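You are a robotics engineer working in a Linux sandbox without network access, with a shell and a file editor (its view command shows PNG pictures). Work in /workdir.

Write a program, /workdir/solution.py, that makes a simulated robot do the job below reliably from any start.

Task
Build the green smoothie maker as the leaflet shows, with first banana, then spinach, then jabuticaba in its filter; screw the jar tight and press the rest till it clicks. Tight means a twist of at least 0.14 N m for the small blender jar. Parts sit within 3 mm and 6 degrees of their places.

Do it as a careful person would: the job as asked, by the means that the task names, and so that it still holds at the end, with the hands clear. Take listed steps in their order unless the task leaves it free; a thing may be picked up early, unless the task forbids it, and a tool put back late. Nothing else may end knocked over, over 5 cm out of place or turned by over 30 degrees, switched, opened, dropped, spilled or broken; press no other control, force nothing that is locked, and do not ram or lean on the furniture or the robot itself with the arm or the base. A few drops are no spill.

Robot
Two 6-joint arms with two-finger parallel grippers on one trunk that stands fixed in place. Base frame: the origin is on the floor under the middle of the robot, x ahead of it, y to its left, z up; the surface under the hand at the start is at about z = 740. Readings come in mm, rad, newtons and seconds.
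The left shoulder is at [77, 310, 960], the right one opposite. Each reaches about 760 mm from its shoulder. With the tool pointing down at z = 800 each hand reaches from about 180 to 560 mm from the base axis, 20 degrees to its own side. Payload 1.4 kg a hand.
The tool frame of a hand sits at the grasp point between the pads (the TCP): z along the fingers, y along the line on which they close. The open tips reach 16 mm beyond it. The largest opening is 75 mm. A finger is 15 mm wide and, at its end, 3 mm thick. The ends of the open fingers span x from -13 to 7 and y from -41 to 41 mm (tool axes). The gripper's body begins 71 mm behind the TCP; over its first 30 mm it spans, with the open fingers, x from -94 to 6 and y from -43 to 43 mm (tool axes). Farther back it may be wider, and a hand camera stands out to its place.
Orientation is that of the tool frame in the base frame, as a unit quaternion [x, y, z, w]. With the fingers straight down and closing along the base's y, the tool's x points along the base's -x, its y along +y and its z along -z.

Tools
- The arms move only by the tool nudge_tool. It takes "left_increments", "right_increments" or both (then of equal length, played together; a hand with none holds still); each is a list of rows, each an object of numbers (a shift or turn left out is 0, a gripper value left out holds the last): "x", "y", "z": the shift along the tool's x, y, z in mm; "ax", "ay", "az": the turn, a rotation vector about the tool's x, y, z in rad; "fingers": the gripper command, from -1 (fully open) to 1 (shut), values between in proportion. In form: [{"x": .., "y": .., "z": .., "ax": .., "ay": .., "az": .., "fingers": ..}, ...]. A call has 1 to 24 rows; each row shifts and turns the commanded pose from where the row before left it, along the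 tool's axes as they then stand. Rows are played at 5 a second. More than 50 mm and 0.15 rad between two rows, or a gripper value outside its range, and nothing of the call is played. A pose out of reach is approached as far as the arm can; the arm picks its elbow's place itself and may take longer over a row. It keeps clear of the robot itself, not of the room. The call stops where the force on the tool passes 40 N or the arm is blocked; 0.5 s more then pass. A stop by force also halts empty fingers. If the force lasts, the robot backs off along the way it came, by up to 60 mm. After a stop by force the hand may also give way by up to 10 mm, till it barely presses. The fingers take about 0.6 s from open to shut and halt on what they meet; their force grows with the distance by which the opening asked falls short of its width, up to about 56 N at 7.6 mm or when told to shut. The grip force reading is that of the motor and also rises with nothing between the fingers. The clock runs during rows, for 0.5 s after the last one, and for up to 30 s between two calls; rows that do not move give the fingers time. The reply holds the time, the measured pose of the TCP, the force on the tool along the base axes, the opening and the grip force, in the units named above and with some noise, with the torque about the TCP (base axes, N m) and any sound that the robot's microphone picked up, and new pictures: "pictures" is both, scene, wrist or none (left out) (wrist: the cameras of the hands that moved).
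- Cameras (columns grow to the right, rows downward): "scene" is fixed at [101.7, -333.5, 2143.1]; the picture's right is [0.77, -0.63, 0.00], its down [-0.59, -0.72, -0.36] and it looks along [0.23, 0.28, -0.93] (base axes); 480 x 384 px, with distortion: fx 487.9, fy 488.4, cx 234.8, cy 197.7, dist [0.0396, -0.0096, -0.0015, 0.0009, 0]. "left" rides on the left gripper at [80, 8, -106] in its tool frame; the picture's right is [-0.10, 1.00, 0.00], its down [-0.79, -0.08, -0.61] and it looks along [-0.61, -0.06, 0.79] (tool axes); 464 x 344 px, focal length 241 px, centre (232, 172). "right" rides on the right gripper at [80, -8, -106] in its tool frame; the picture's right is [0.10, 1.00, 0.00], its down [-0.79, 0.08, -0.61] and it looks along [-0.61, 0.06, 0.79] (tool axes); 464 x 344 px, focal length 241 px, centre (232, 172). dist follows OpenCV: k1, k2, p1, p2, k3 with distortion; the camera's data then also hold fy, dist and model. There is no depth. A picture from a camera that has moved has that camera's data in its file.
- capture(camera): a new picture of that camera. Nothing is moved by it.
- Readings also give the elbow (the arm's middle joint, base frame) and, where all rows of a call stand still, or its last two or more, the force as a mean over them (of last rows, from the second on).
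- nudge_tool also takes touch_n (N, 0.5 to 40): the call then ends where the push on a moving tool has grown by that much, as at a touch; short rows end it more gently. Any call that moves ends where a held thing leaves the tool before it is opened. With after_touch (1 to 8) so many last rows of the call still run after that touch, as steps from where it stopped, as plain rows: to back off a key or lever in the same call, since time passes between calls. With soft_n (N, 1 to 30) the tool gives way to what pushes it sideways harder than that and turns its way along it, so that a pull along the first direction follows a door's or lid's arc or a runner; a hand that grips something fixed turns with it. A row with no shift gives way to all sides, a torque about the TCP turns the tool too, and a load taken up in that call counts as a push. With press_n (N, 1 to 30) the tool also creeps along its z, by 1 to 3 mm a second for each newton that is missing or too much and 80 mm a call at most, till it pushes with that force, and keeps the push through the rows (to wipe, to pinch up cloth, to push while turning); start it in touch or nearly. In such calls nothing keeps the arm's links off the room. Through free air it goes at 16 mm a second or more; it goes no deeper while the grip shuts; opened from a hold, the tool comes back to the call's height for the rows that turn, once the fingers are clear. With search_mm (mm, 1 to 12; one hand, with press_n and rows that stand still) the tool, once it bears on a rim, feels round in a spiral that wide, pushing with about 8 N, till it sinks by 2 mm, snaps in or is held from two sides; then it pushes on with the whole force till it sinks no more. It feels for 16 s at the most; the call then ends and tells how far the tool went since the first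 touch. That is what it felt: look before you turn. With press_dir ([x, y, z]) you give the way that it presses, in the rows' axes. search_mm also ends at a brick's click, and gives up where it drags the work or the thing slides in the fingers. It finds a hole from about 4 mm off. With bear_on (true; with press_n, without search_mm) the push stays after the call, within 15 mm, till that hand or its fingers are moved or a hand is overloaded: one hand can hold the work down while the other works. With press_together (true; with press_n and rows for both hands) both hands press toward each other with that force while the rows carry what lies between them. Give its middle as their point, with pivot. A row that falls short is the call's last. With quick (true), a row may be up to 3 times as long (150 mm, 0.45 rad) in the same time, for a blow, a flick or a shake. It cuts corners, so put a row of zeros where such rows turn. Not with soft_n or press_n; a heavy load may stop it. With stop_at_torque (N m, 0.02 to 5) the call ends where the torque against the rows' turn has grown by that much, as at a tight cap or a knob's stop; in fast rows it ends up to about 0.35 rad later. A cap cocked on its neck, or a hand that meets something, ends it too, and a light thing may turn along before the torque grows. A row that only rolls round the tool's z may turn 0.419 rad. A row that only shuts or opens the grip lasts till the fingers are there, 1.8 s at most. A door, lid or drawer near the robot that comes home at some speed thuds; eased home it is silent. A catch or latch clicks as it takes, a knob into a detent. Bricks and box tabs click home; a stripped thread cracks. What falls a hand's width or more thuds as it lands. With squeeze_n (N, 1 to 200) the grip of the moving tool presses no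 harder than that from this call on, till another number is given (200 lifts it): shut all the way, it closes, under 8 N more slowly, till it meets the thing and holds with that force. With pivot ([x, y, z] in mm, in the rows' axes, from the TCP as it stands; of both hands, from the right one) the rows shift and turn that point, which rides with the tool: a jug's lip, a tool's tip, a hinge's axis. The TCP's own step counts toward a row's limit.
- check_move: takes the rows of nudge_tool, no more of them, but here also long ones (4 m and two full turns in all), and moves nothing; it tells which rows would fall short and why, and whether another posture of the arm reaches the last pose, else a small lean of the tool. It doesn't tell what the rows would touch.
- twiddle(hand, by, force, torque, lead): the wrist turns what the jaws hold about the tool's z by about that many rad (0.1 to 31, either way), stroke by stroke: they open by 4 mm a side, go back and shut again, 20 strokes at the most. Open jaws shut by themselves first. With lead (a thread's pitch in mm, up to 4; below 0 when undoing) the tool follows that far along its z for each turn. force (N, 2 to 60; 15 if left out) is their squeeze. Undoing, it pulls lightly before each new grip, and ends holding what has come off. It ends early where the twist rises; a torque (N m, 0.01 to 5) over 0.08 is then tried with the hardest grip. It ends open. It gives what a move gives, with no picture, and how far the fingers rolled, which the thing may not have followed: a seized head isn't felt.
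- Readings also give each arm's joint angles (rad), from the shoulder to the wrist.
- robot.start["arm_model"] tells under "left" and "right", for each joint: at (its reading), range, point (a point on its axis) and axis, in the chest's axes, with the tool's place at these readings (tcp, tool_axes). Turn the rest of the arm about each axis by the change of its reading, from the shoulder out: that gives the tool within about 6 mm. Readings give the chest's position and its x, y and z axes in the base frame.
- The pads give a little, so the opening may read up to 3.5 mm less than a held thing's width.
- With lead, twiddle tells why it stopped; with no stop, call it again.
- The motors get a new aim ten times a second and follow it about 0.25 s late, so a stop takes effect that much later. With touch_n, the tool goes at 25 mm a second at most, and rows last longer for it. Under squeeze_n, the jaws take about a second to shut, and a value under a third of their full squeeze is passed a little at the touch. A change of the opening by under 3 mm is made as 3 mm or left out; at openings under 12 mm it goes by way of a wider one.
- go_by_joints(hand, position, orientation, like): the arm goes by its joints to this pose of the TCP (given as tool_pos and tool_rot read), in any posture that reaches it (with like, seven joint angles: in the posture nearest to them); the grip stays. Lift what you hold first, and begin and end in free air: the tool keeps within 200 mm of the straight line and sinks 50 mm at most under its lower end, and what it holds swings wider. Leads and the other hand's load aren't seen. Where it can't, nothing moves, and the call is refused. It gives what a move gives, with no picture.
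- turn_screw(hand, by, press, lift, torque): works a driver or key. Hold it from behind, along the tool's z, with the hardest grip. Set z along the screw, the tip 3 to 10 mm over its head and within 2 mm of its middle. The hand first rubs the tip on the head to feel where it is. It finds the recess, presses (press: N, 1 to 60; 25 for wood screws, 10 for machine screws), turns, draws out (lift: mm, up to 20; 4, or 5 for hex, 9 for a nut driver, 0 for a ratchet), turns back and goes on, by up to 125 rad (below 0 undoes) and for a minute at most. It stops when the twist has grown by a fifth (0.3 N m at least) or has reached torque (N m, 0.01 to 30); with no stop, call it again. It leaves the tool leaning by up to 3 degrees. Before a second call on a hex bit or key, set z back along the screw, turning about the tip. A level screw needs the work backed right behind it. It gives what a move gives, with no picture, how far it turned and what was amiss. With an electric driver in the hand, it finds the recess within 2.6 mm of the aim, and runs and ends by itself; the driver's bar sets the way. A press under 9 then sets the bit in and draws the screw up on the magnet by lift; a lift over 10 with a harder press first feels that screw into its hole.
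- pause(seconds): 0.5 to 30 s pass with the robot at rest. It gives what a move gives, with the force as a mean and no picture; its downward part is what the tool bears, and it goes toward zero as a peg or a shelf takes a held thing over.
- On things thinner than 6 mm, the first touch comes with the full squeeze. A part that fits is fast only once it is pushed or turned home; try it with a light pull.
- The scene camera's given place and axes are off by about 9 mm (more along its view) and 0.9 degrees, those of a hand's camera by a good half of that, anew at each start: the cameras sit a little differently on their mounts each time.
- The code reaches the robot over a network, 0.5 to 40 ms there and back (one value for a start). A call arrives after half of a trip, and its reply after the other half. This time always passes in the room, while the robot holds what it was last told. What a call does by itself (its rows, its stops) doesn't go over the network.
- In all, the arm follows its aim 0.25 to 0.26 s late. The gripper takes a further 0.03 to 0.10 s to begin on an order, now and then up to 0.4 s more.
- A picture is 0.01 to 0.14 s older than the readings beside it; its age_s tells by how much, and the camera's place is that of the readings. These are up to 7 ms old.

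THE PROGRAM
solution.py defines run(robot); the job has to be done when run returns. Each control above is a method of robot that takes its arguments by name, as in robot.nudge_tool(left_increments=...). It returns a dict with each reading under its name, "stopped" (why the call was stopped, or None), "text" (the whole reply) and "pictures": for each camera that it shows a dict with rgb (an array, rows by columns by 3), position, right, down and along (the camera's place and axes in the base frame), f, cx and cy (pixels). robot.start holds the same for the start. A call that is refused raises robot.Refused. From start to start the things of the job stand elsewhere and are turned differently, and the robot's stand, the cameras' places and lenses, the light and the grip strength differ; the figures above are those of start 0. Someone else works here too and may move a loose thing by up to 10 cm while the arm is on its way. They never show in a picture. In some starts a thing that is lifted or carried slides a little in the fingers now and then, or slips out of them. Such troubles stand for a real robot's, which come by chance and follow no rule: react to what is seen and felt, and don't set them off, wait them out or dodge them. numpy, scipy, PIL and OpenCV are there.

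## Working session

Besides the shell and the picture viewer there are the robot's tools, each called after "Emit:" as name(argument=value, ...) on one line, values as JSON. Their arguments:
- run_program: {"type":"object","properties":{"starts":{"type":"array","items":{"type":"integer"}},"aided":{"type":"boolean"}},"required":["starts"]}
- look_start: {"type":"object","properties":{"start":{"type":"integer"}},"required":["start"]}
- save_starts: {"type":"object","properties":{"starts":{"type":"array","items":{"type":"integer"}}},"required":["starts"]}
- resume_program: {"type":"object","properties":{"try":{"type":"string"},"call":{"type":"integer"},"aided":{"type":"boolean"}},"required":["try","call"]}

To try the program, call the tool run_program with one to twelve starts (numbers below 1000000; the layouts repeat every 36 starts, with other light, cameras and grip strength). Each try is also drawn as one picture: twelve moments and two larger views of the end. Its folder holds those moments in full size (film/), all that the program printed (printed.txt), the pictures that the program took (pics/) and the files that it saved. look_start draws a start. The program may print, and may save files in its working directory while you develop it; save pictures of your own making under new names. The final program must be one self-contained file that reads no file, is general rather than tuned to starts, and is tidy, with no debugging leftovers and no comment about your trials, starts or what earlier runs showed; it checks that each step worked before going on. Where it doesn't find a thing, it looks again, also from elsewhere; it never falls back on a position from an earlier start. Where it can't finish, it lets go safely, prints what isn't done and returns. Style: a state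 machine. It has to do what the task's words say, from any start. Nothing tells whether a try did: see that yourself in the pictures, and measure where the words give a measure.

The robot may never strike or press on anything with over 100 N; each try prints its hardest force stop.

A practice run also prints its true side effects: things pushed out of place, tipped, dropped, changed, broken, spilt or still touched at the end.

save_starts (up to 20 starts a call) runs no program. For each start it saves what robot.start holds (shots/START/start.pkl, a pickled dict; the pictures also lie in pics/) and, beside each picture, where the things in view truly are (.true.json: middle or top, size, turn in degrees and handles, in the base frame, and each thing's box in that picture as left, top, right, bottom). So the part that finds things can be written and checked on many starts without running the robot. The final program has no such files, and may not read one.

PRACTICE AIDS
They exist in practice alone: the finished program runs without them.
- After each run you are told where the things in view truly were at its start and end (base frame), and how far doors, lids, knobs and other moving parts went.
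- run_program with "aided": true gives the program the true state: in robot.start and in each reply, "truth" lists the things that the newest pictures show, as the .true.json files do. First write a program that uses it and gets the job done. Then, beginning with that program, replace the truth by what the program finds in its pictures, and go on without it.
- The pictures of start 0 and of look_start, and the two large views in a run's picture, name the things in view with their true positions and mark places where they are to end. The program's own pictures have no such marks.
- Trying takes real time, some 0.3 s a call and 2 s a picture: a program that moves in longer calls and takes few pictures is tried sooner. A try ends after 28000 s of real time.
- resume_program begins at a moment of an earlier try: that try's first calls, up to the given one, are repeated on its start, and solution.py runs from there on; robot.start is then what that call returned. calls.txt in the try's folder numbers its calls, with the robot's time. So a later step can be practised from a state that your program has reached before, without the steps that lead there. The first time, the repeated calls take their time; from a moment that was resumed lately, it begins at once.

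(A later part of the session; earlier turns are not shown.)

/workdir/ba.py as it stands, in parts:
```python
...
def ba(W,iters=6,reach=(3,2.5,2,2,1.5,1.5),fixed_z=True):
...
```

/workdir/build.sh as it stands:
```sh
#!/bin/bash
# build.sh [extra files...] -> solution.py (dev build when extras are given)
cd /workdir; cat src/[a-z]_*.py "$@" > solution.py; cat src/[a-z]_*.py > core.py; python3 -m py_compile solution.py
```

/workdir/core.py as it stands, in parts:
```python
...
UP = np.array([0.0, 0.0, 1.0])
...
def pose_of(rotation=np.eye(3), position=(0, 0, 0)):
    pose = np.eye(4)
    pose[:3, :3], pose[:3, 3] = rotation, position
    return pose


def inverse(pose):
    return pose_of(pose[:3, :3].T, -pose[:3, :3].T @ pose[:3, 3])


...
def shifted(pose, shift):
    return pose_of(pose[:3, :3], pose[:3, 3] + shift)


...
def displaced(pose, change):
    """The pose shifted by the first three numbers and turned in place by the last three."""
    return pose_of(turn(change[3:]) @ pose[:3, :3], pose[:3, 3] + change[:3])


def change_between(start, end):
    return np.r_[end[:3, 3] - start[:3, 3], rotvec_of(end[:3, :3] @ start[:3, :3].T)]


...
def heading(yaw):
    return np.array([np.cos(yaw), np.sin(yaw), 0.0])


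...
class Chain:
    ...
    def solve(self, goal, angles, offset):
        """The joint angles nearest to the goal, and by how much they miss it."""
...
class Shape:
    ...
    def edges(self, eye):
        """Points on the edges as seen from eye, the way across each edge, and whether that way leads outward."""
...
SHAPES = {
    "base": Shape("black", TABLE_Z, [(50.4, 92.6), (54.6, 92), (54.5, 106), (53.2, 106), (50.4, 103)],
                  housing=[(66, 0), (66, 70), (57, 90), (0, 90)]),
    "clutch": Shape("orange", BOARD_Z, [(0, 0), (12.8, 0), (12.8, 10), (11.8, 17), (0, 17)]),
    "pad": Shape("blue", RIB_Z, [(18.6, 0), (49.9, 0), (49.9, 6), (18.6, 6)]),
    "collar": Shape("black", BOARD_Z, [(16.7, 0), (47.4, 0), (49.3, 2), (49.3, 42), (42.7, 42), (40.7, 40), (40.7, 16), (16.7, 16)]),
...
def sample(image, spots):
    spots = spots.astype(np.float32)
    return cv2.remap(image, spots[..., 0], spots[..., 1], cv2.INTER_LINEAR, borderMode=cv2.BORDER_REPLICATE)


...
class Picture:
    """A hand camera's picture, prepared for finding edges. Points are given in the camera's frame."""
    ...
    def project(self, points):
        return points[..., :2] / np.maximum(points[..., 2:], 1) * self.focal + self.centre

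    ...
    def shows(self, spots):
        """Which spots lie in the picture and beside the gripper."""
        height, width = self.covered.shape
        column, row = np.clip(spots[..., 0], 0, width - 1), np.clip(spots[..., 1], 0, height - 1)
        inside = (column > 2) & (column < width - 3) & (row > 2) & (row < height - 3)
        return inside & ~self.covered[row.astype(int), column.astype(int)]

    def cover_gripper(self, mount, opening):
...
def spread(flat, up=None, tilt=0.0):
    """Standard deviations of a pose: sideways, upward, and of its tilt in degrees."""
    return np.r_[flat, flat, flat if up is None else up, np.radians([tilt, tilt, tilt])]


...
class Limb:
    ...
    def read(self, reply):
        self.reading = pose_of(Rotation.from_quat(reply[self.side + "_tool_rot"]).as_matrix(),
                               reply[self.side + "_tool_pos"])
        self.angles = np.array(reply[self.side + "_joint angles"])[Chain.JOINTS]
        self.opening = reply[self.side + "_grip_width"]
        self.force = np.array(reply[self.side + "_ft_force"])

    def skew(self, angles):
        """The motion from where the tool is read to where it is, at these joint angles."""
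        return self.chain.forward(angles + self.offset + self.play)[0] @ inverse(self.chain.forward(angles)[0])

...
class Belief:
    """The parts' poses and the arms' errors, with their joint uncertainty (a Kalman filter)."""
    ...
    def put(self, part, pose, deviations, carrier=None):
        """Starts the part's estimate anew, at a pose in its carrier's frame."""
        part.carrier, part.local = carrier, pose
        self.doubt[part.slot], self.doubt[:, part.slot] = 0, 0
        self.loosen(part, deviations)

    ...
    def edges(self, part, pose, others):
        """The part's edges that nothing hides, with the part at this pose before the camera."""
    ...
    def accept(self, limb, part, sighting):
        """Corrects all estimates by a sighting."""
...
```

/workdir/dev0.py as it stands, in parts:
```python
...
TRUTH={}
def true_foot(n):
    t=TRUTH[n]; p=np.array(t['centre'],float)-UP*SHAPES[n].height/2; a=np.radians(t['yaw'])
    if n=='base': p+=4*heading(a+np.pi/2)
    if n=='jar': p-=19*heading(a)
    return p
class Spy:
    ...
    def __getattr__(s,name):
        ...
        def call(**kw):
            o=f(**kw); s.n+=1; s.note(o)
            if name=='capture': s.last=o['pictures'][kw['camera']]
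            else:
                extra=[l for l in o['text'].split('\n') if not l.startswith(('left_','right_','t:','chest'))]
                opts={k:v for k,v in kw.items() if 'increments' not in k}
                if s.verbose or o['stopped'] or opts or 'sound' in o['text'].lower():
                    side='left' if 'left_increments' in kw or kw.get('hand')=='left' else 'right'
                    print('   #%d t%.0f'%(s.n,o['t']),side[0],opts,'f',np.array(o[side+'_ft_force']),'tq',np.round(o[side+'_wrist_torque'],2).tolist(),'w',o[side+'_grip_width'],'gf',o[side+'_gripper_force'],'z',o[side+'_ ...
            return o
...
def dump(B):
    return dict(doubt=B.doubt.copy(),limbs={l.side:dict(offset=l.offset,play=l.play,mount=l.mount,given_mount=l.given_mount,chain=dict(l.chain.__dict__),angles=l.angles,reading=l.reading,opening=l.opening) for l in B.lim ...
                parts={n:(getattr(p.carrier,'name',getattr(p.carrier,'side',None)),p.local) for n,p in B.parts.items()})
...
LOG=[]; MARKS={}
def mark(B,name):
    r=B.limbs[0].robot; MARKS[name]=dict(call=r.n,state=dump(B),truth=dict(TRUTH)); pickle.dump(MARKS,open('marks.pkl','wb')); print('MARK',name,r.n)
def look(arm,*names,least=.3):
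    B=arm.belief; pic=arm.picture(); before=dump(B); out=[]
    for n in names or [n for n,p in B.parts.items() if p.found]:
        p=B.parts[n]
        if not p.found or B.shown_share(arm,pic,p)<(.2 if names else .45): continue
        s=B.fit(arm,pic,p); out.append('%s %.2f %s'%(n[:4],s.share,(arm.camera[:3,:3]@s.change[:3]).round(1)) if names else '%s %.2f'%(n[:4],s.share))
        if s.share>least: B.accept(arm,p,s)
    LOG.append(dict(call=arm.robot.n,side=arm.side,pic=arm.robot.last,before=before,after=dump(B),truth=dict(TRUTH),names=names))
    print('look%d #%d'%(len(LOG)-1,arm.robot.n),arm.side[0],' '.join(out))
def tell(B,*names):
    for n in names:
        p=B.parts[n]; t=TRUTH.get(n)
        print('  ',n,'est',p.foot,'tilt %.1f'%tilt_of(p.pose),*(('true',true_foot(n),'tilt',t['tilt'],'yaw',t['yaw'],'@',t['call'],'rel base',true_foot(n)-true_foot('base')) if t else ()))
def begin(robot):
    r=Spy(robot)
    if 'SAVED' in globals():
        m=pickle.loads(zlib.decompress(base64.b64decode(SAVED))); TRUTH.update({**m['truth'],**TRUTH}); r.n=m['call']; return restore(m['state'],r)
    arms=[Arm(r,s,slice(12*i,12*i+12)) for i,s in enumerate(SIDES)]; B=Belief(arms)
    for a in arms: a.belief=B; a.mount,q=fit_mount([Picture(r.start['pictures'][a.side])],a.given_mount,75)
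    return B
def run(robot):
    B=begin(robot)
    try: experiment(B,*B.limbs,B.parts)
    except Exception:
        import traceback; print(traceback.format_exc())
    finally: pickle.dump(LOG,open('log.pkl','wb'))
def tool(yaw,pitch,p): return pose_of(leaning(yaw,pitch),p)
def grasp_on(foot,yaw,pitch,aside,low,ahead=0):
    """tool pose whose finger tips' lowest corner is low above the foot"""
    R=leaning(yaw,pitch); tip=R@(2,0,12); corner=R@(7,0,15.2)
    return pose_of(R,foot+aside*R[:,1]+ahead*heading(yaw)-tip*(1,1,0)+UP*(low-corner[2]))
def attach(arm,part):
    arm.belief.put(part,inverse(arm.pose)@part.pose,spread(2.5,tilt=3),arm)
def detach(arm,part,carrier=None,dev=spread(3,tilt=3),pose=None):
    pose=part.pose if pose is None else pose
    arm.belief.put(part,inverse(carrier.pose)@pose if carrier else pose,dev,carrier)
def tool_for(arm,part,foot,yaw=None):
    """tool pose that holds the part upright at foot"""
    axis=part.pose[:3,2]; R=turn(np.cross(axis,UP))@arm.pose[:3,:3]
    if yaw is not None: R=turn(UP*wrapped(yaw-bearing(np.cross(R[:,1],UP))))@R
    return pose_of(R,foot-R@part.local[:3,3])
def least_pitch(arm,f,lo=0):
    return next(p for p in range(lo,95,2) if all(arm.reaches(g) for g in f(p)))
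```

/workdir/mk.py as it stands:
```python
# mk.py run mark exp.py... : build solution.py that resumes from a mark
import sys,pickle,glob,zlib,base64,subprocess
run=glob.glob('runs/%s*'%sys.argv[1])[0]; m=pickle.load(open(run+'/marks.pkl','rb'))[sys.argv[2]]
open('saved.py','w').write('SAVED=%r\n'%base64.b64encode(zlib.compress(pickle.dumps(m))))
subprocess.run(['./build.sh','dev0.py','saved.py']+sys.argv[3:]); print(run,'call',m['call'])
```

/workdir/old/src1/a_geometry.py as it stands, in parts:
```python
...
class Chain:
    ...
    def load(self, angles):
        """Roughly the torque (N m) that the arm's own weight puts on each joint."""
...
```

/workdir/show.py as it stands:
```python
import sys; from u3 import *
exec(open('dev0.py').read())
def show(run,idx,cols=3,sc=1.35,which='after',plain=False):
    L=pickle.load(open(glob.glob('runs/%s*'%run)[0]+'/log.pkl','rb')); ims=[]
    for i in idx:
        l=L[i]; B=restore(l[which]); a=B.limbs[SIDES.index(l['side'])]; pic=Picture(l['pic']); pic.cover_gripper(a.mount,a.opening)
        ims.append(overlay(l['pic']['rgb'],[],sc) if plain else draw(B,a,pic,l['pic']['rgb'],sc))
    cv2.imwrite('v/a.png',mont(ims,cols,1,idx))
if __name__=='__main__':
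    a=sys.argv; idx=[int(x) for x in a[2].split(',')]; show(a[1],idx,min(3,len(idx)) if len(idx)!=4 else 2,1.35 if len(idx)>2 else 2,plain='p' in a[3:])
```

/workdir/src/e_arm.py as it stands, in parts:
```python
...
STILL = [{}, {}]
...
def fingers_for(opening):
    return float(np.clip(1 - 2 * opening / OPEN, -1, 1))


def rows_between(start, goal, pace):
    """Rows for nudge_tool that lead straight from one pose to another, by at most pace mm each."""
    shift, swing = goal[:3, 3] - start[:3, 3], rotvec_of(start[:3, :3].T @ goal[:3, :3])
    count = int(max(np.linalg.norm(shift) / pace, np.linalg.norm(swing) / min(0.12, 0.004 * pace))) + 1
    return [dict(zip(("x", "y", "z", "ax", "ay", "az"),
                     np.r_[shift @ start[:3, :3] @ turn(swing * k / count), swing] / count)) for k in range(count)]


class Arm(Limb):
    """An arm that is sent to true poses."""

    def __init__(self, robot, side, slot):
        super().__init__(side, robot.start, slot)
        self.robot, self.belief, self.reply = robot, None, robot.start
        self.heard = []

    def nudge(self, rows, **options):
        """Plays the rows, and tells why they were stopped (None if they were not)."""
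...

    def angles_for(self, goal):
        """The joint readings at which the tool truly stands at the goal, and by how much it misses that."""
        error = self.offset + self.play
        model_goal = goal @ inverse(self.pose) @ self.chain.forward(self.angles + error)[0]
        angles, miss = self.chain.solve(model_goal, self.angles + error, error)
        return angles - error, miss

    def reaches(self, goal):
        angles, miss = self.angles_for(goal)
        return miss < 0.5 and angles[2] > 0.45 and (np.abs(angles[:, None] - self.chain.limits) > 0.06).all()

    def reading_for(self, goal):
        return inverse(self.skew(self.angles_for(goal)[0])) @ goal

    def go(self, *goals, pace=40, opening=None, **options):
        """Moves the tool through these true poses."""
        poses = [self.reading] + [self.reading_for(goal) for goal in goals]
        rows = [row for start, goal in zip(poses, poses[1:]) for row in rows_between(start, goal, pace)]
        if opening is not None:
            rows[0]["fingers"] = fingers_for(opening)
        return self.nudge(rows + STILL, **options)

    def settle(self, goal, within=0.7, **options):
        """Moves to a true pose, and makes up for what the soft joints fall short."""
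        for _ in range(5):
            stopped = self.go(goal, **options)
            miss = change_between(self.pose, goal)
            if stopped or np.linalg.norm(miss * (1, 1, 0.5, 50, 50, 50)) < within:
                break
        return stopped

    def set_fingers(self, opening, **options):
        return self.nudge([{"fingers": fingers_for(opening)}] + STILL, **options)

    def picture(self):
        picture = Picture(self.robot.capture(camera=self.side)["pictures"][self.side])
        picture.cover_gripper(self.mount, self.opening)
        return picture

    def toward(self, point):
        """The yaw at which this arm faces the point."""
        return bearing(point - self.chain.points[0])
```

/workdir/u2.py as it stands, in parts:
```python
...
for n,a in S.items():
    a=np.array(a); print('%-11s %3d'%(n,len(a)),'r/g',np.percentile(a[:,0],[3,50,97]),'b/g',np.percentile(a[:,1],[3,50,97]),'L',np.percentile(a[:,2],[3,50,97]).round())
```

Emit:
resume_program(try="011_start0", call=24, aided=true)

```text
start 0: the program ran to its end; ended at 47 s after 40 calls; force stops 0; side effects: none; picture: runs/012_start0/film.png
truly, at the start (base frame, mm): green motor base middle [550.0, 0.0, 793.0], turned -57.0 degrees; jar pad middle [435.0, 355.0, 758.0], turned -92.0 degrees; impeller plate middle [326.0, 335.0, 759.0], turned -92.0 degrees; gasket middle [430.0, 221.0, 757.0], turned -92.0 degrees; filter tube middle [471.0, -379.0, 817.0], turned -85.0 degrees; banana chunk middle [331.0, -221.0, 768.0], turned -85.0 degrees; frozen spinach ball middle [339.0, -306.0, 764.0], turned -85.0 degrees; frozen jabuticaba middle [346.0, -390.0, 763.0], turned -85.0 degrees; drive clutch middle [314.0, 200.0, 756.0], turned -92.0 degrees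; jar collar middle [543.0, 351.0, 769.0], turned -92.0 degrees; small blender jar middle [539.0, -247.0, 823.0], turned -85.0 degrees; black jar lid middle [537.0, 216.0, 761.0], turned -92.0 degrees; filler cap middle [566.0, -371.0, 762.0], turned -85.0 degrees; beige fruit board middle [443.0, -296.0, 746.0], turned -85.0 degrees; grey draining board middle [432.0, 286.0, 747.0], turned -92.0 degrees
truly, at the end (base frame, mm): green motor base middle [550.0, 0.0, 793.0], turned -57.0 degrees; jar pad middle [435.0, 355.0, 758.0], turned -92.0 degrees; gasket middle [430.0, 221.0, 757.0], turned -92.0 degrees; filter tube middle [471.0, -379.0, 817.0], turned -85.0 degrees; banana chunk middle [331.0, -221.0, 768.0], turned -85.0 degrees; frozen spinach ball middle [339.0, -306.0, 764.0], turned -85.0 degrees; frozen jabuticaba middle [346.0, -390.0, 763.0], turned -85.0 degrees; drive clutch middle [364.0, 235.0, 756.0], turned -93.0 degrees; jar collar middle [543.0, 351.0, 769.0], turned -92.0 degrees; small blender jar middle [539.0, -247.0, 823.0], turned -85.0 degrees; black jar lid middle [537.0, 216.0, 761.0], turned -92.0 degrees; filler cap middle [566.0, -371.0, 762.0], turned -85.0 degrees; beige fruit board middle [443.0, -296.0, 746.0], turned -85.0 degrees; blender leaflet middle [825.0, 215.0, 873.0], turned -91.0 degrees; grey draining board middle [432.0, 286.0, 747.0], turned -92.0 degrees
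3.1 | left joints allow a turn about the tool's z of: [2.094, -1.92]
   #37 t35 l {} f [ 9.4 -5.5  0.5] tq [-0.02, 0.06, 0.04] w 0.0 gf 35.5 z 898.5 | left joints allow a turn about the tool's z of: [2.094, -1.92]
0 read-goal [-1.3 -0.  -4. ] ring seen-est [-17.8   2.3 -22.5] 0.63 0.023
1 read-goal [ 3.1 -2.4  3. ] ring seen-est [ -8.   -4.2 -15.2] 0.48 0.017
2 read-goal [ 1.5 -1.5  0.3] ring seen-est [-6.3 -3.9 -4.6] 0.69 0.032
3 read-goal [ 1.5 -1.5  0.2] ring seen-est [-6.1 -4.  -4.4] 0.69 0.026
4 read-goal [ 1.5 -1.5  0.2] ring seen-est [-6.1 -4.  -4.3] 0.71 0.027
5 read-goal [ 1.4 -1.5  0.2] ring seen-est [-6.2 -4.  -4.3] 0.70 0.031
   #44 t38 l {} f [ 5.3 -2.2  1.3] tq [0.04, 0.02, 0.05] w 0.0 gf 36.0 z 903.6 | left joints allow a turn about the tool's z of: [2.094, -1.92]
   #45 t39 l {} f [ 2.7 -0.8 -0.6] tq [0.01, -0.01, 0.0] w 0.0 gf 35.8 z 893.0 | left joints allow a turn about the tool's z of: [2.094, -1.92]
0 read-goal [-1.5  0.8 -2.1] ring seen-est [-5.5 -2.7 -4.3] 0.69 0.042
1 read-goal [-1.5  0.8 -2.1] ring seen-est [-5.5 -2.7 -4.3] 0.71 0.03
2 read-goal [-1.5  0.8 -2.1] ring seen-est [-5.5 -2.7 -4.4] 0.70 0.044
3 read-goal [-1.5  0.8 -2.1] ring seen-est [-5.5 -2.7 -4.4] 0.71 0.021
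4 read-goal [-1.5  0.8 -2.1] ring seen-est [-5.5 -2.7 -4.4] 0.70 0.042
5 read-goal [-1.5  0.8 -2.1] ring seen-est [-5.5 -2.7 -4.4] 0.70 0.03
6 read-goal [-1.5  0.8 -2.1] ring seen-est [-5.5 -2.7 -4.4] 0.70 0.024
7 read-goal [-1.5  0.8 -2.1] ring seen-est [-5.5 -2.7 -4.3] 0.70 0.028
   #54 t42 l {} f [ 2.8 -1.   0.4] tq [0.03, 0.03, -0.01] w 0.0 gf 35.7 z 893.1 | left joints allow a turn about the tool's z of: [2.094, -1.92]
   #55 t43 l {} f [-0.7 -0.2  0.1] tq [0.01, -0.03, -0.02] w 0.0 gf 35.0 z 907.8 | left joints allow a turn about the tool's z of: [2.094, -1.92]
0 read-goal [ 0.7 -0.5  4.2] ring seen-est [-5.7 -2.9 -4.5] 0.67 0.035
1 read-goal [ 0.7 -0.5  4.2] ring seen-est [-5.7 -2.9 -4.6] 0.68 0.043
2 read-goal [ 0.7 -0.5  4.2] ring seen-est [-5.7 -3.  -4.6] 0.67 0.03
3 read-goal [ 0.7 -0.5  4.2] ring seen-est [-5.7 -3.  -4.6] 0.68 0.041
4 read-goal [ 0.7 -0.5  4.2] ring seen-est [-5.7 -2.9 -4.6] 0.67 0.026
5 read-goal [ 0.7 -0.5  4.2] ring seen-est [-5.7 -2.9 -4.6] 0.67 0.02
6 read-goal [ 0.7 -0.5  4.2] ring seen-est [-5.7 -2.9 -4.6] 0.68 0.031
7 read-goal [ 0.7 -0.5  4.2] ring seen-est [-5.7 -2.9 -4.6] 0.68 0.016
   #64 t46 l {} f [-0.2  0.7 -0.6] tq [0.01, 0.0, 0.01] w 0.0 gf 35.4 z 907.9 | left joints allow a turn about the tool's z of: [2.094, -1.92]
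```

```bash
cd /workdir; head -12 runs/012_start0/printed.txt | cut -c1-160; head -14 runs/012_start0/calls.txt | tail -5;  sed -n 24,40p runs/012_start0/calls.txt
```

```text
   #25 t28 l {} f [-6.2  3.3 -0.5] tq [-0.01, -0.02, 0.02] w 0.0 gf 35.3 z 958.3 | left joints allow a turn about the tool's z of: [2.094, -1.92]
0 read-goal [ 6.8 -0.2 13.8] ring seen-est [ 15.1 -16.1  30.5] 0.73 0.023
1 read-goal [3.5 1.9 7.9] ring seen-est [ 14.2 -14.4  26.5] 0.70 0.015
2 read-goal [-0.9  4.3 -3.7] ring seen-est [ 4.5 -7.5  8.3] 0.73 0.016
3 read-goal [ 0.5  3.7 -1.3] ring seen-est [-0.8 -4.6 -2.7] 0.73 0.025
4 read-goal [ 0.5  3.7 -1.3] ring seen-est [-0.8 -4.6 -2.7] 0.74 0.02
5 read-goal [ 0.5  3.7 -1.3] ring seen-est [-0.8 -4.5 -2.7] 0.74 0.024
6 read-goal [ 0.5  3.7 -1.2] ring seen-est [-0.8 -4.5 -2.6] 0.74 0.023
7 read-goal [ 0.5  3.6 -1.1] ring seen-est [-0.8 -4.5 -2.7] 0.74 0.038
8 read-goal [ 0.5  3.6 -1. ] ring seen-est [-0.9 -4.5 -2.6] 0.73 0.039
9 read-goal [ 0.5  3.6 -1. ] ring seen-est [-0.8 -4.5 -2.7] 0.75 0.021
   #36 t34 l {} f [-2.8  1.6 -2. ] tq [-0.02, 0.0, 0.01] w 0.0 gf 36.0 z 943.1 | left joints allow a turn about the tool's z of: [2.094, -1.92]
10 9.8 s capture
11 11.1 s nudge_tool
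12 12.2 s nudge_tool
13 13.4 s nudge_tool
14 14.5 s nudge_tool
24 24.0 s capture
25 27.6 s nudge_tool
26 27.6 s capture
27 28.2 s capture
28 28.7 s capture
29 29.2 s capture
30 29.7 s capture
31 30.1 s capture
32 30.7 s capture
33 31.2 s capture
34 31.7 s capture
35 32.3 s capture
36 33.6 s nudge_tool
37 34.9 s nudge_tool
38 34.9 s capture
39 35.2 s capture
40 35.6 s capture
```

```bash
cd /workdir
cat > u9.py <<'E'
from u3 import *
W=pickle.load(open('W2.pkl','rb')); B=Belief([]); S={}
for v in W:
    pic=Picture(v['pic']); pic.cover_gripper(v['mount'],75); tc=inverse(v['cam']); poses={n:tc@pose_of(position=o) for n,o in v['tp'].items()}
    ref=np.median(pic.logs[-22:,180:290].reshape(-1,3),0); S.setdefault('ref',[]).append(ref); ref=ref*(1,1,0)
    S.setdefault('bg',[]).append(np.median(pic.logs[:200].reshape(-1,3),0)-ref)
    for n,sh in v['good']:
        if sh<.3: continue
        X,A,O=B.edges(B.parts[n],poses[n],[(SHAPES[m],poses[m]) for m in poses if m!=n])
        if not O.any(): O=~O
        uv=pic.project((X-3*A)[O]); uv=uv[pic.shows(uv)]
        if len(uv)>10: S.setdefault(n,[]).append(np.median(sample(pic.logs,uv[None])[0],0)-ref)
for n,a in S.items():
    a=np.array(a); print('%-11s %3d'%(n,len(a)),*[x for k,nm in enumerate('abl') for x in (nm,np.round(np.percentile(a[:,k],[0,5,50,95,100]),2).tolist())])
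E
python3 u9.py
```

```text
ref          88 a [0.09, 0.09, 0.14, 0.19, 0.22] b [-0.27, -0.25, -0.15, -0.12, -0.09] l [2.89, 3.19, 3.74, 4.27, 4.32]
bg           88 a [-0.03, -0.01, 0.07, 0.1, 0.11] b [-0.21, -0.2, -0.14, 0.01, 0.03] l [4.53, 4.84, 4.96, 5.02, 5.04]
spinach       9 a [-0.32, -0.32, -0.29, -0.25, -0.25] b [-0.59, -0.59, -0.52, -0.49, -0.49] l [3.95, 3.97, 4.08, 4.14, 4.14]
jabuticaba    8 a [0.25, 0.26, 0.27, 0.3, 0.3] b [0.1, 0.11, 0.16, 0.19, 0.19] l [3.76, 3.77, 3.85, 3.97, 3.99]
banana       13 a [0.03, 0.04, 0.08, 0.12, 0.13] b [-0.43, -0.43, -0.36, -0.29, -0.29] l [4.43, 4.5, 5.01, 5.14, 5.15]
filter       29 a [-0.06, -0.05, 0.02, 0.05, 0.05] b [-0.1, -0.09, -0.05, 0.07, 0.09] l [4.81, 4.81, 4.89, 5.06, 5.08]
cap          31 a [-0.08, -0.07, -0.01, 0.03, 0.03] b [-0.09, -0.07, -0.03, 0.05, 0.11] l [4.73, 4.74, 4.89, 5.15, 5.18]
jar          40 a [-0.06, -0.04, 0.03, 0.05, 0.05] b [-0.16, -0.15, -0.12, -0.01, 0.01] l [4.86, 4.88, 4.94, 5.02, 5.06]
pad          36 a [-0.51, -0.49, -0.44, -0.39, -0.38] b [0.46, 0.47, 0.52, 0.6, 0.62] l [4.33, 4.36, 4.58, 4.86, 4.91]
gasket       42 a [0.85, 0.85, 0.91, 0.99, 1.01] b [-0.14, -0.11, -0.08, 0.02, 0.04] l [4.81, 4.88, 5.13, 5.24, 5.31]
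lid          50 a [-0.08, -0.07, -0.01, 0.01, 0.01] b [-0.03, -0.0, 0.02, 0.12, 0.14] l [3.69, 3.78, 3.99, 4.12, 4.22]
clutch       29 a [0.41, 0.42, 0.49, 0.52, 0.55] b [-0.86, -0.8, -0.65, -0.58, -0.57] l [4.42, 4.53, 5.2, 5.37, 5.39]
impeller     27 a [-0.1, -0.07, -0.02, 0.02, 0.03] b [-0.06, -0.05, 0.02, 0.06, 0.1] l [4.56, 4.58, 4.93, 5.37, 5.41]
base         64 a [-0.24, -0.21, -0.13, -0.04, -0.03] b [-0.12, -0.1, -0.04, 0.03, 0.07] l [3.33, 3.44, 3.61, 3.72, 3.78]
collar       40 a [-0.05, -0.02, 0.01, 0.02, 0.04] b [-0.06, -0.04, -0.0, 0.04, 0.08] l [3.61, 3.67, 3.85, 4.01, 4.08]
```

```bash
cd /workdir; python3 - <<'E'
s=open('src/e_arm.py').read()
i=s.index("def rows_between"); j=s.index("class Arm")
s=s[:i]+'''def between(start, goal, share):
    return displaced(start, share * change_between(start, goal))


def rows_along(poses, times):
    """Rows for nudge_tool that ease along the poses, which take these times (in rows) to reach."""
    count = int(times[-1] + 2.5)
    speeds = np.minimum(np.minimum(np.arange(count) + 1, count - np.arange(count)), 3)
    marks = np.interp(np.cumsum(speeds) / speeds.sum() * times[-1], times, np.arange(len(poses))) * (1 - 1e-9)
    stops = poses[:1] + [between(poses[int(mark)], poses[int(mark) + 1], mark % 1) for mark in marks]
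    steps = [change_between(np.eye(4), inverse(start) @ goal) for start, goal in zip(stops, stops[1:])]
    return [dict(zip(("x", "y", "z", "ax", "ay", "az"), step)) for step in steps]


'''+s[j:]
i=s.index("    def reading_for"); j=s.index("    def settle")
s=s[:i]+'''    def go(self, *goals, pace=35, opening=None, **options):
        """Moves the tool through these true poses, by at most pace mm a row, and lets it come to rest."""
        poses, angles, times = [self.reading], [self.angles], [0.0]
        for start, goal in zip((self.pose, *goals), goals):
            count = int(np.linalg.norm(change_between(start, goal) * np.repeat([1, 200], 3)) / 25) + 1
            for share in np.arange(1, count + 1) / count:
                pose = between(start, goal, share)
                angles.append(self.angles_for(pose, angles[-1])[0])
                poses.append(inverse(self.skew(angles[-1])) @ pose)
                step = change_between(*poses[-2:])
                times.append(times[-1] + max(np.linalg.norm(step[:3]), 300 * np.linalg.norm(step[3:]),
                                             280 * np.abs(angles[-1] - angles[-2]).max(), 1e-3) / pace)
        rows = rows_along(poses, times)
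        if opening is not None:
            rows[0]["fingers"] = fingers_for(opening)
        stopped = self.nudge(rows + STILL, **options)
        if times[-1] * pace > 30:
            self.rest()
        return stopped

    def rest(self):
        for _ in range(5):
            before = self.angles
            self.nudge([{}])
            if np.abs(self.angles - before).max() < 0.01:
                break

'''+s[j:]
s=s.replace("def angles_for(self, goal):","def angles_for(self, goal, near=None):").replace("self.chain.solve(model_goal, self.angles + error, error)","self.chain.solve(model_goal, (self.angles if near is None else near) + error, error)")
s=s.replace("angles[2] > 0.45","angles[2] > 0.75")
s=s.replace('''    def settle(self, goal, within=0.7, **options):
        """Moves to a true pose, and makes up for what the soft joints fall short."""
        for _ in range(5):
            stopped = self.go(goal, **options)
''','''    def settle(self, goal, within=0.9, pace=15, **options):
        """Moves to a true pose, and makes up for what the soft joints fall short."""
        for attempt in range(4):
            stopped = self.go(goal, pace=2 if attempt else pace, **options)
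''')
open('src/e_arm.py','w').write(s)
s=open('dev0.py').read()
s=s.replace("if not l.startswith(('left_','right_','t:','chest'))]","if not l.startswith(('left_','right_','t:','chest','left joints','right joints'))]")
s=s.replace("opts={k:v for k,v in kw.items() if 'increments' not in k}","opts={k:v for k,v in kw.items() if 'increments' not in k and k!='press_dir'}")
s=s.replace("if s.verbose or o['stopped'] or opts or 'sound' in o['text'].lower():","if s.verbose or o['stopped'] or opts or extra:")
s=s.replace("'z',o[side+'_tool_pos'][2]","'p',np.array(o[side+'_tool_pos'])")
s=s.replace("""        if s.share>least: B.accept(arm,p,s)
""","""        if s.share>least: B.accept(arm,p,s)
        elif p.carrier is None and n in TRUTH and np.linalg.norm((true_foot(n)-p.foot)[:2])>8:
            print('MOVED',n); B.put(p,pose_of(position=true_foot(n)*(1,1,0)+UP*p.shape.rests_at),spread(1,.3,.2))
""")
s=s.replace("    B=begin(robot)\n","    B=begin(robot); t0=time.perf_counter()\n").replace("    finally: pickle.dump(LOG,open('log.pkl','wb'))","    finally: pickle.dump(LOG,open('log.pkl','wb')); print('real s',time.perf_counter()-t0,'cpu',time.process_time())")
s+='''def survey(B,L,R,P):
    for a,p in ((L,(330,300,1000)),(R,(330,-300,1010))):
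        a.go(tool(0,0,p)); a.picture()
    for n in TRUTH: B.put(P[n],pose_of(position=true_foot(n)*(1,1,0)+UP*P[n].shape.rests_at),spread(.7,.3,.2))
    look(L); look(R)
    L.go(tool(-.4,20,(440,130,990))); look(L)
    for n in TRUTH:
        if not P[n].found: B.put(P[n],pose_of(position=true_foot(n)*(1,1,0)+UP*P[n].shape.rests_at),spread(.7,.3,.2))
def pick(a,part,pitch,aside,low,opening,squeeze,yaw=None,hover=50,ahead=0,lift=30):
    g=lambda: grasp_on(part.foot,a.toward(part.foot+aside*heading(a.toward(part.foot)+np.pi/2)) if yaw is None else yaw,pitch,aside,low,ahead)
    a.go(shifted(g(),UP*(hover+70)),shifted(g(),UP*hover),opening=opening); look(a)
    a.go(shifted(g(),UP*(part.shape.height-low+8)),pace=20); look(a,part.name)
    a.settle(g(),pace=6); look(a,part.name); print('miss',change_between(a.pose,g())[:3])
    a.set_fingers(0,squeeze_n=squeeze); attach(a,part)
    a.go(shifted(a.pose,UP*lift),pace=10); look(a,part.name); tell(a.belief,part.name)
def bring(a,part,z,high=50,looks=2,refs=('base',)):
    base=a.belief.parts['base']; yaw=a.toward(base.foot+(a.pose[:3,3]-part.foot)@a.pose[:3,1]*heading(a.toward(base.foot)+np.pi/2))
    at=lambda h: tool_for(a,part,base.foot+UP*h,yaw)
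    a.go(shifted(a.pose,UP*max(0,at(z+high)[2,3]-a.pose[2,3])),at(z+high)); look(a,*refs,part.name)
    for k in range(looks):
        a.settle(at(z)); look(a,*refs,part.name); tell(a.belief,part.name); print('   est rel',part.foot-base.foot)
    return at
def press(a,n,rows=10,**kw):
    return a.nudge([{}]*rows,press_n=n,press_dir=[float(x) for x in -a.reading[2,:3]],**kw)
def pitch_for(a,base,zs,aside=0,low=4,lo=0):
    p=least_pitch(a,lambda p:[grasp_on(base.foot+UP*z,a.toward(base.foot+aside*heading(a.toward(base.foot)+np.pi/2)),p,aside,low) for z in zs],lo); print('pitch',p); return p
'''
open('dev0.py','w').write(s)
E
cat > x1.py <<'E'
def experiment(B,L,R,P):
    c=P['clutch']; base=P['base']
    pick(L,c,pitch_for(L,base,(85,165)),0,4,45,40); mark(B,'clutch held')
    L.robot.verbose=True
    at=bring(L,c,112); mark(B,'clutch over')
    L.settle(at(105),pace=3)
    for n in (6,14,26): press(L,n); look(L,'base','clutch'); tell(B,'clutch')
    L.set_fingers(40); detach(L,c,base); L.go(shifted(L.pose,UP*50)); look(L,'base','clutch'); tell(B,'clutch','base'); mark(B,'clutch done')
E
python3 mk.py 011 surveyed x1.py
```

```text
runs/011_start0 call 8
```

Emit:
resume_program(try="011_start0", call=8, aided=true)

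```text
start 0: the program ran to its end; ended at 62 s after 39 calls; force stops 0; side effects: bl motor is still touched; picture: runs/013_start0/film.png
truly, at the start (base frame, mm): green motor base middle [550.0, 0.0, 793.0], turned -57.0 degrees; jar pad middle [435.0, 355.0, 758.0], turned -92.0 degrees; impeller plate middle [326.0, 335.0, 759.0], turned -92.0 degrees; gasket middle [430.0, 221.0, 757.0], turned -92.0 degrees; filter tube middle [471.0, -379.0, 817.0], turned -85.0 degrees; banana chunk middle [331.0, -221.0, 768.0], turned -85.0 degrees; frozen spinach ball middle [339.0, -306.0, 764.0], turned -85.0 degrees; frozen jabuticaba middle [346.0, -390.0, 763.0], turned -85.0 degrees; drive clutch middle [314.0, 200.0, 756.0], turned -92.0 degrees; jar collar middle [543.0, 351.0, 769.0], turned -92.0 degrees; small blender jar middle [539.0, -247.0, 823.0], turned -85.0 degrees; black jar lid middle [537.0, 216.0, 761.0], turned -92.0 degrees; filler cap middle [566.0, -371.0, 762.0], turned -85.0 degrees; beige fruit board middle [443.0, -296.0, 746.0], turned -85.0 degrees; grey draining board middle [432.0, 286.0, 747.0], turned -92.0 degrees
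truly, at the end (base frame, mm): green motor base middle [550.0, 0.0, 793.0], turned -57.0 degrees; jar pad middle [435.0, 355.0, 758.0], turned -92.0 degrees; gasket middle [430.0, 221.0, 757.0], turned -92.0 degrees; filter tube middle [471.0, -379.0, 817.0], turned -85.0 degrees; banana chunk middle [331.0, -221.0, 768.0], turned -85.0 degrees; frozen spinach ball middle [339.0, -306.0, 764.0], turned -85.0 degrees; frozen jabuticaba middle [346.0, -390.0, 763.0], turned -85.0 degrees; drive clutch middle [571.0, -9.0, 841.0], turned -110.0 degrees; jar collar middle [543.0, 351.0, 769.0], turned -92.0 degrees; small blender jar middle [539.0, -247.0, 823.0], turned -85.0 degrees; black jar lid middle [537.0, 216.0, 761.0], turned -92.0 degrees; filler cap middle [566.0, -371.0, 762.0], turned -85.0 degrees; beige fruit board middle [443.0, -296.0, 746.0], turned -85.0 degrees; grey draining board middle [432.0, 286.0, 747.0], turned -92.0 degrees; blender leaflet middle [825.0, 215.0, 873.0], turned -91.0 degrees; wash basket middle [962.0, -180.0, 790.0], turned -90.0 degrees
  clutch est [555.8  -0.8 855.7] tilt 1.0 true [560.   -4.  852.5] tilt 4 yaw -112.0 @ 30 rel base [  6.6  -6.2 112.5]
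   est rel [  2.9  -2.9 115.8]
   #31 t40 l {} f [ 1.  -0.4 -0.5] tq [-0.03, -0.02, 0.02] w 24.9 gf 34.4 p [552.7  -4.6 881.8] | 
   #32 t42 l {} f [-0.1 -0.2  0.8] tq [0.03, 0.0, -0.03] w 24.9 gf 34.4 p [553.8  -5.  885.6] | 
   #33 t44 l {} f [ 1.5 -2.  -0.6] tq [-0.02, 0.03, 0.03] w 24.9 gf 34.1 p [551.6  -3.8 874.6] | 
   #34 t46 l {} f [-0.4  0.4 -0.9] tq [0.0, -0.02, -0.03] w 24.9 gf 34.2 p [551.9  -3.5 875.7] | 
look6 #35 l base 0.69 [-0.8  0.9 -0.5] clut 0.65 [-0.   0.1 -0.3]
   clutch est [552.5   1.9 849. ] tilt 0.6 true [557.   -1.  846.5] tilt 5 yaw -112.0 @ 35 rel base [  3.6  -3.2 106.5]
   est rel [ -0.3  -0.3 109.1]
MARK clutch over 35
   #36 t48 l {} f [ 3.8 -2.1  0.6] tq [0.01, 0.04, 0.02] w 24.9 gf 34.4 p [551.8  -2.6 872.1] | 
   #37 t50 l {} f [ 3.  -1.5  1.5] tq [0.06, 0.05, 0.01] w 24.9 gf 33.7 p [552.   -2.7 872.1] | 
   #38 t52 l {'press_n': 6} f [ 4.5 -1.8  6.5] tq [0.12, 0.12, 0.06] w 24.9 gf 34.2 p [553.4  -3.3 871.3] | 
look7 #39 l base 0.65 [-0.9  1.2 -1.6] clut 0.57 [-0.2  0.2  0.2]
   clutch est [554.3   1.3 845.3] tilt 1.3 true [558.   -1.  842.5] tilt 3 yaw -112.0 @ 39 rel base [  4.6  -3.2 102.5]
   #40 t55 l {'press_n': 14} f [-1.6  1.7 10.2] tq [0.19, 0.16, 0.04] w 24.9 gf 34.9 p [554.2  -4.4 869. ] | 
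look8 #41 l base 0.68 [-1.1  0.2 -2.7] clut 0.58 [-0.  -0.  -0.1]
   clutch est [555.9  -0.1 844.8] tilt 2.6 true [559.   -2.  842.5] tilt 3 yaw -112.0 @ 41 rel base [  5.6  -4.2 102.5]
   #42 t58 l {'press_n': 26} f [-7.2  4.4 17.3] tq [0.1, 0.01, 0.05] w 24.9 gf 34.1 p [566.3 -12.1 856.8] | 
look9 #43 l base 0.61 [-1.5 -0.2 -3.5] clut 0.14 [-0.  -0.1  0.1]
   clutch est [570.4  -8.5 834.6] tilt 6.9 true [572.   -9.  833.5] tilt 10 yaw -110.0 @ 43 rel base [ 18.6 -11.2  93.5]
   #44 t59 l {} f [-4.7  2.7 15.8] tq [0.3, 0.01, 0.13] w 39.6 gf 0.1 p [569.3 -13.9 852.9] | 
   #45 t61 l {} f [-6.1  2.8  2.4] tq [0.04, -0.05, 0.01] w 39.9 gf 0.1 p [562.4  -9.6 855.6] | 
   #46 t62 l {} f [-6.2  4.   3.7] tq [0.03, -0.04, 0.01] w 39.9 gf 0.1 p [562.5  -9.6 855.6] | 
look10 #47 l base 0.59 [-1.1  1.2  0.8] clut 0.47 [-2.2  0.9  1.4]
   clutch est [571.5  -9.5 831.7] tilt 4.6 true [571.   -9.  832.5] tilt 0 yaw -110.0 @ 47 rel base [ 17.6 -11.2  92.5]
   base est [552.8   2.2 739.9] tilt 0.2 true [553.4   2.2 740. ] tilt 0 yaw -57.0 @ 47 rel base [0. 0. 0.]
MARK clutch done 47
real s 68.896429464 cpu 3.063571132
```

```bash
cd /workdir; cat runs/013_start0/printed.txt | cut -c1-220
```

```text
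pitch 32
MOVED clutch
look0 #11 l clut 0.00 pad 0.71 coll 0.84 gask 0.67 lid 0.81
look1 #14 l clut 0.47 [-1.2  1.3 -1.8]
look2 #16 l clut 0.51 [-1.3  0.6 -1.3]
miss [-1.1  1.1 -1.5]
   #17 t20 l {'squeeze_n': 40} f [-0.5  0.6 -0.4] tq [-0.04, 0.02, 0.03] w 23.7 gf 33.7 p [359.3 232.4 774.5] | 
look3 #20 l clut 0.68 [-1.   0.2  2.5]
   clutch est [360.5 236.2 775.7] tilt 3.3 true [363.  235.  772.5] tilt 0 yaw -92.0 @ 20 rel base [-190.4  232.8   32.5]
MARK clutch held 20
   #21 t28 l {} f [-3.2  1.9 -0.3] tq [-0.03, -0.05, -0.01] w 23.7 gf 33.0 p [559.7   3.7 947.2] | 
   #22 t29 l {} f [-3.1  2.4 -0.2] tq [-0.05, -0.06, 0.01] w 23.7 gf 33.5 p [559.    4.2 945.9] | 
   #23 t30 l {} f [-6.8  4.  -1.9] tq [-0.05, -0.08, 0.01] w 23.7 gf 33.3 p [556.8   5.4 940.2] | 
   #24 t30 l {} f [-6.6  4.  -1.2] tq [0.0, -0.08, 0.03] w 23.7 gf 33.0 p [556.8   5.4 940.1] | 
look4 #25 l base 0.72 [ 1.1 -9.1 -0.3] clut 0.47 [ 0.2  0.  -0.1]
   #26 t33 l {} f [ 5.8 -2.   0.8] tq [0.0, 0.02, 0.03] w 23.7 gf 33.4 p [559.4  -8.6 875.8] | 
   #27 t34 l {} f [ 5.9 -3.7  1.8] tq [0.02, 0.03, 0.03] w 24.6 gf 37.1 p [557.8  -7.8 873. ] | 
   #28 t37 l {} f [ 0.8 -0.7 -0.8] tq [0.03, -0.01, 0.0] w 24.9 gf 34.8 p [553.4  -6.9 880.6] | 
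   #29 t39 l {} f [ 2.8 -2.3  0.5] tq [0.01, 0.03, 0.02] w 24.9 gf 35.0 p [555.   -6.6 882.7] | 
look5 #30 l base 0.67 [-5.1  3.5 -2.7] clut 0.54 [-0.2  0.3 -0. ]
   clutch est [555.8  -0.8 855.7] tilt 1.0 true [560.   -4.  852.5] tilt 4 yaw -112.0 @ 30 rel base [  6.6  -6.2 112.5]
   est rel [  2.9  -2.9 115.8]
   #31 t40 l {} f [ 1.  -0.4 -0.5] tq [-0.03, -0.02, 0.02] w 24.9 gf 34.4 p [552.7  -4.6 881.8] | 
   #32 t42 l {} f [-0.1 -0.2  0.8] tq [0.03, 0.0, -0.03] w 24.9 gf 34.4 p [553.8  -5.  885.6] | 
   #33 t44 l {} f [ 1.5 -2.  -0.6] tq [-0.02, 0.03, 0.03] w 24.9 gf 34.1 p [551.6  -3.8 874.6] | 
   #34 t46 l {} f [-0.4  0.4 -0.9] tq [0.0, -0.02, -0.03] w 24.9 gf 34.2 p [551.9  -3.5 875.7] | 
look6 #35 l base 0.69 [-0.8  0.9 -0.5] clut 0.65 [-0.   0.1 -0.3]
   clutch est [552.5   1.9 849. ] tilt 0.6 true [557.   -1.  846.5] tilt 5 yaw -112.0 @ 35 rel base [  3.6  -3.2 106.5]
   est rel [ -0.3  -0.3 109.1]
MARK clutch over 35
   #36 t48 l {} f [ 3.8 -2.1  0.6] tq [0.01, 0.04, 0.02] w 24.9 gf 34.4 p [551.8  -2.6 872.1] | 
   #37 t50 l {} f [ 3.  -1.5  1.5] tq [0.06, 0.05, 0.01] w 24.9 gf 33.7 p [552.   -2.7 872.1] | 
   #38 t52 l {'press_n': 6} f [ 4.5 -1.8  6.5] tq [0.12, 0.12, 0.06] w 24.9 gf 34.2 p [553.4  -3.3 871.3] | 
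look7 #39 l base 0.65 [-0.9  1.2 -1.6] clut 0.57 [-0.2  0.2  0.2]
   clutch est [554.3   1.3 845.3] tilt 1.3 true [558.   -1.  842.5] tilt 3 yaw -112.0 @ 39 rel base [  4.6  -3.2 102.5]
   #40 t55 l {'press_n': 14} f [-1.6  1.7 10.2] tq [0.19, 0.16, 0.04] w 24.9 gf 34.9 p [554.2  -4.4 869. ] | 
look8 #41 l base 0.68 [-1.1  0.2 -2.7] clut 0.58 [-0.  -0.  -0.1]
   clutch est [555.9  -0.1 844.8] tilt 2.6 true [559.   -2.  842.5] tilt 3 yaw -112.0 @ 41 rel base [  5.6  -4.2 102.5]
   #42 t58 l {'press_n': 26} f [-7.2  4.4 17.3] tq [0.1, 0.01, 0.05] w 24.9 gf 34.1 p [566.3 -12.1 856.8] | 
look9 #43 l base 0.61 [-1.5 -0.2 -3.5] clut 0.14 [-0.  -0.1  0.1]
   clutch est [570.4  -8.5 834.6] tilt 6.9 true [572.   -9.  833.5] tilt 10 yaw -110.0 @ 43 rel base [ 18.6 -11.2  93.5]
   #44 t59 l {} f [-4.7  2.7 15.8] tq [0.3, 0.01, 0.13] w 39.6 gf 0.1 p [569.3 -13.9 852.9] | 
   #45 t61 l {} f [-6.1  2.8  2.4] tq [0.04, -0.05, 0.01] w 39.9 gf 0.1 p [562.4  -9.6 855.6] | 
   #46 t62 l {} f [-6.2  4.   3.7] tq [0.03, -0.04, 0.01] w 39.9 gf 0.1 p [562.5  -9.6 855.6] | 
look10 #47 l base 0.59 [-1.1  1.2  0.8] clut 0.47 [-2.2  0.9  1.4]
   clutch est [571.5  -9.5 831.7] tilt 4.6 true [571.   -9.  832.5] tilt 0 yaw -110.0 @ 47 rel base [ 17.6 -11.2  92.5]
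   base est [552.8   2.2 739.9] tilt 0.2 true [553.4   2.2 740. ] tilt 0 yaw -57.0 @ 47 rel base [0. 0. 0.]
MARK clutch done 47
real s 68.896429464 cpu 3.063571132
```

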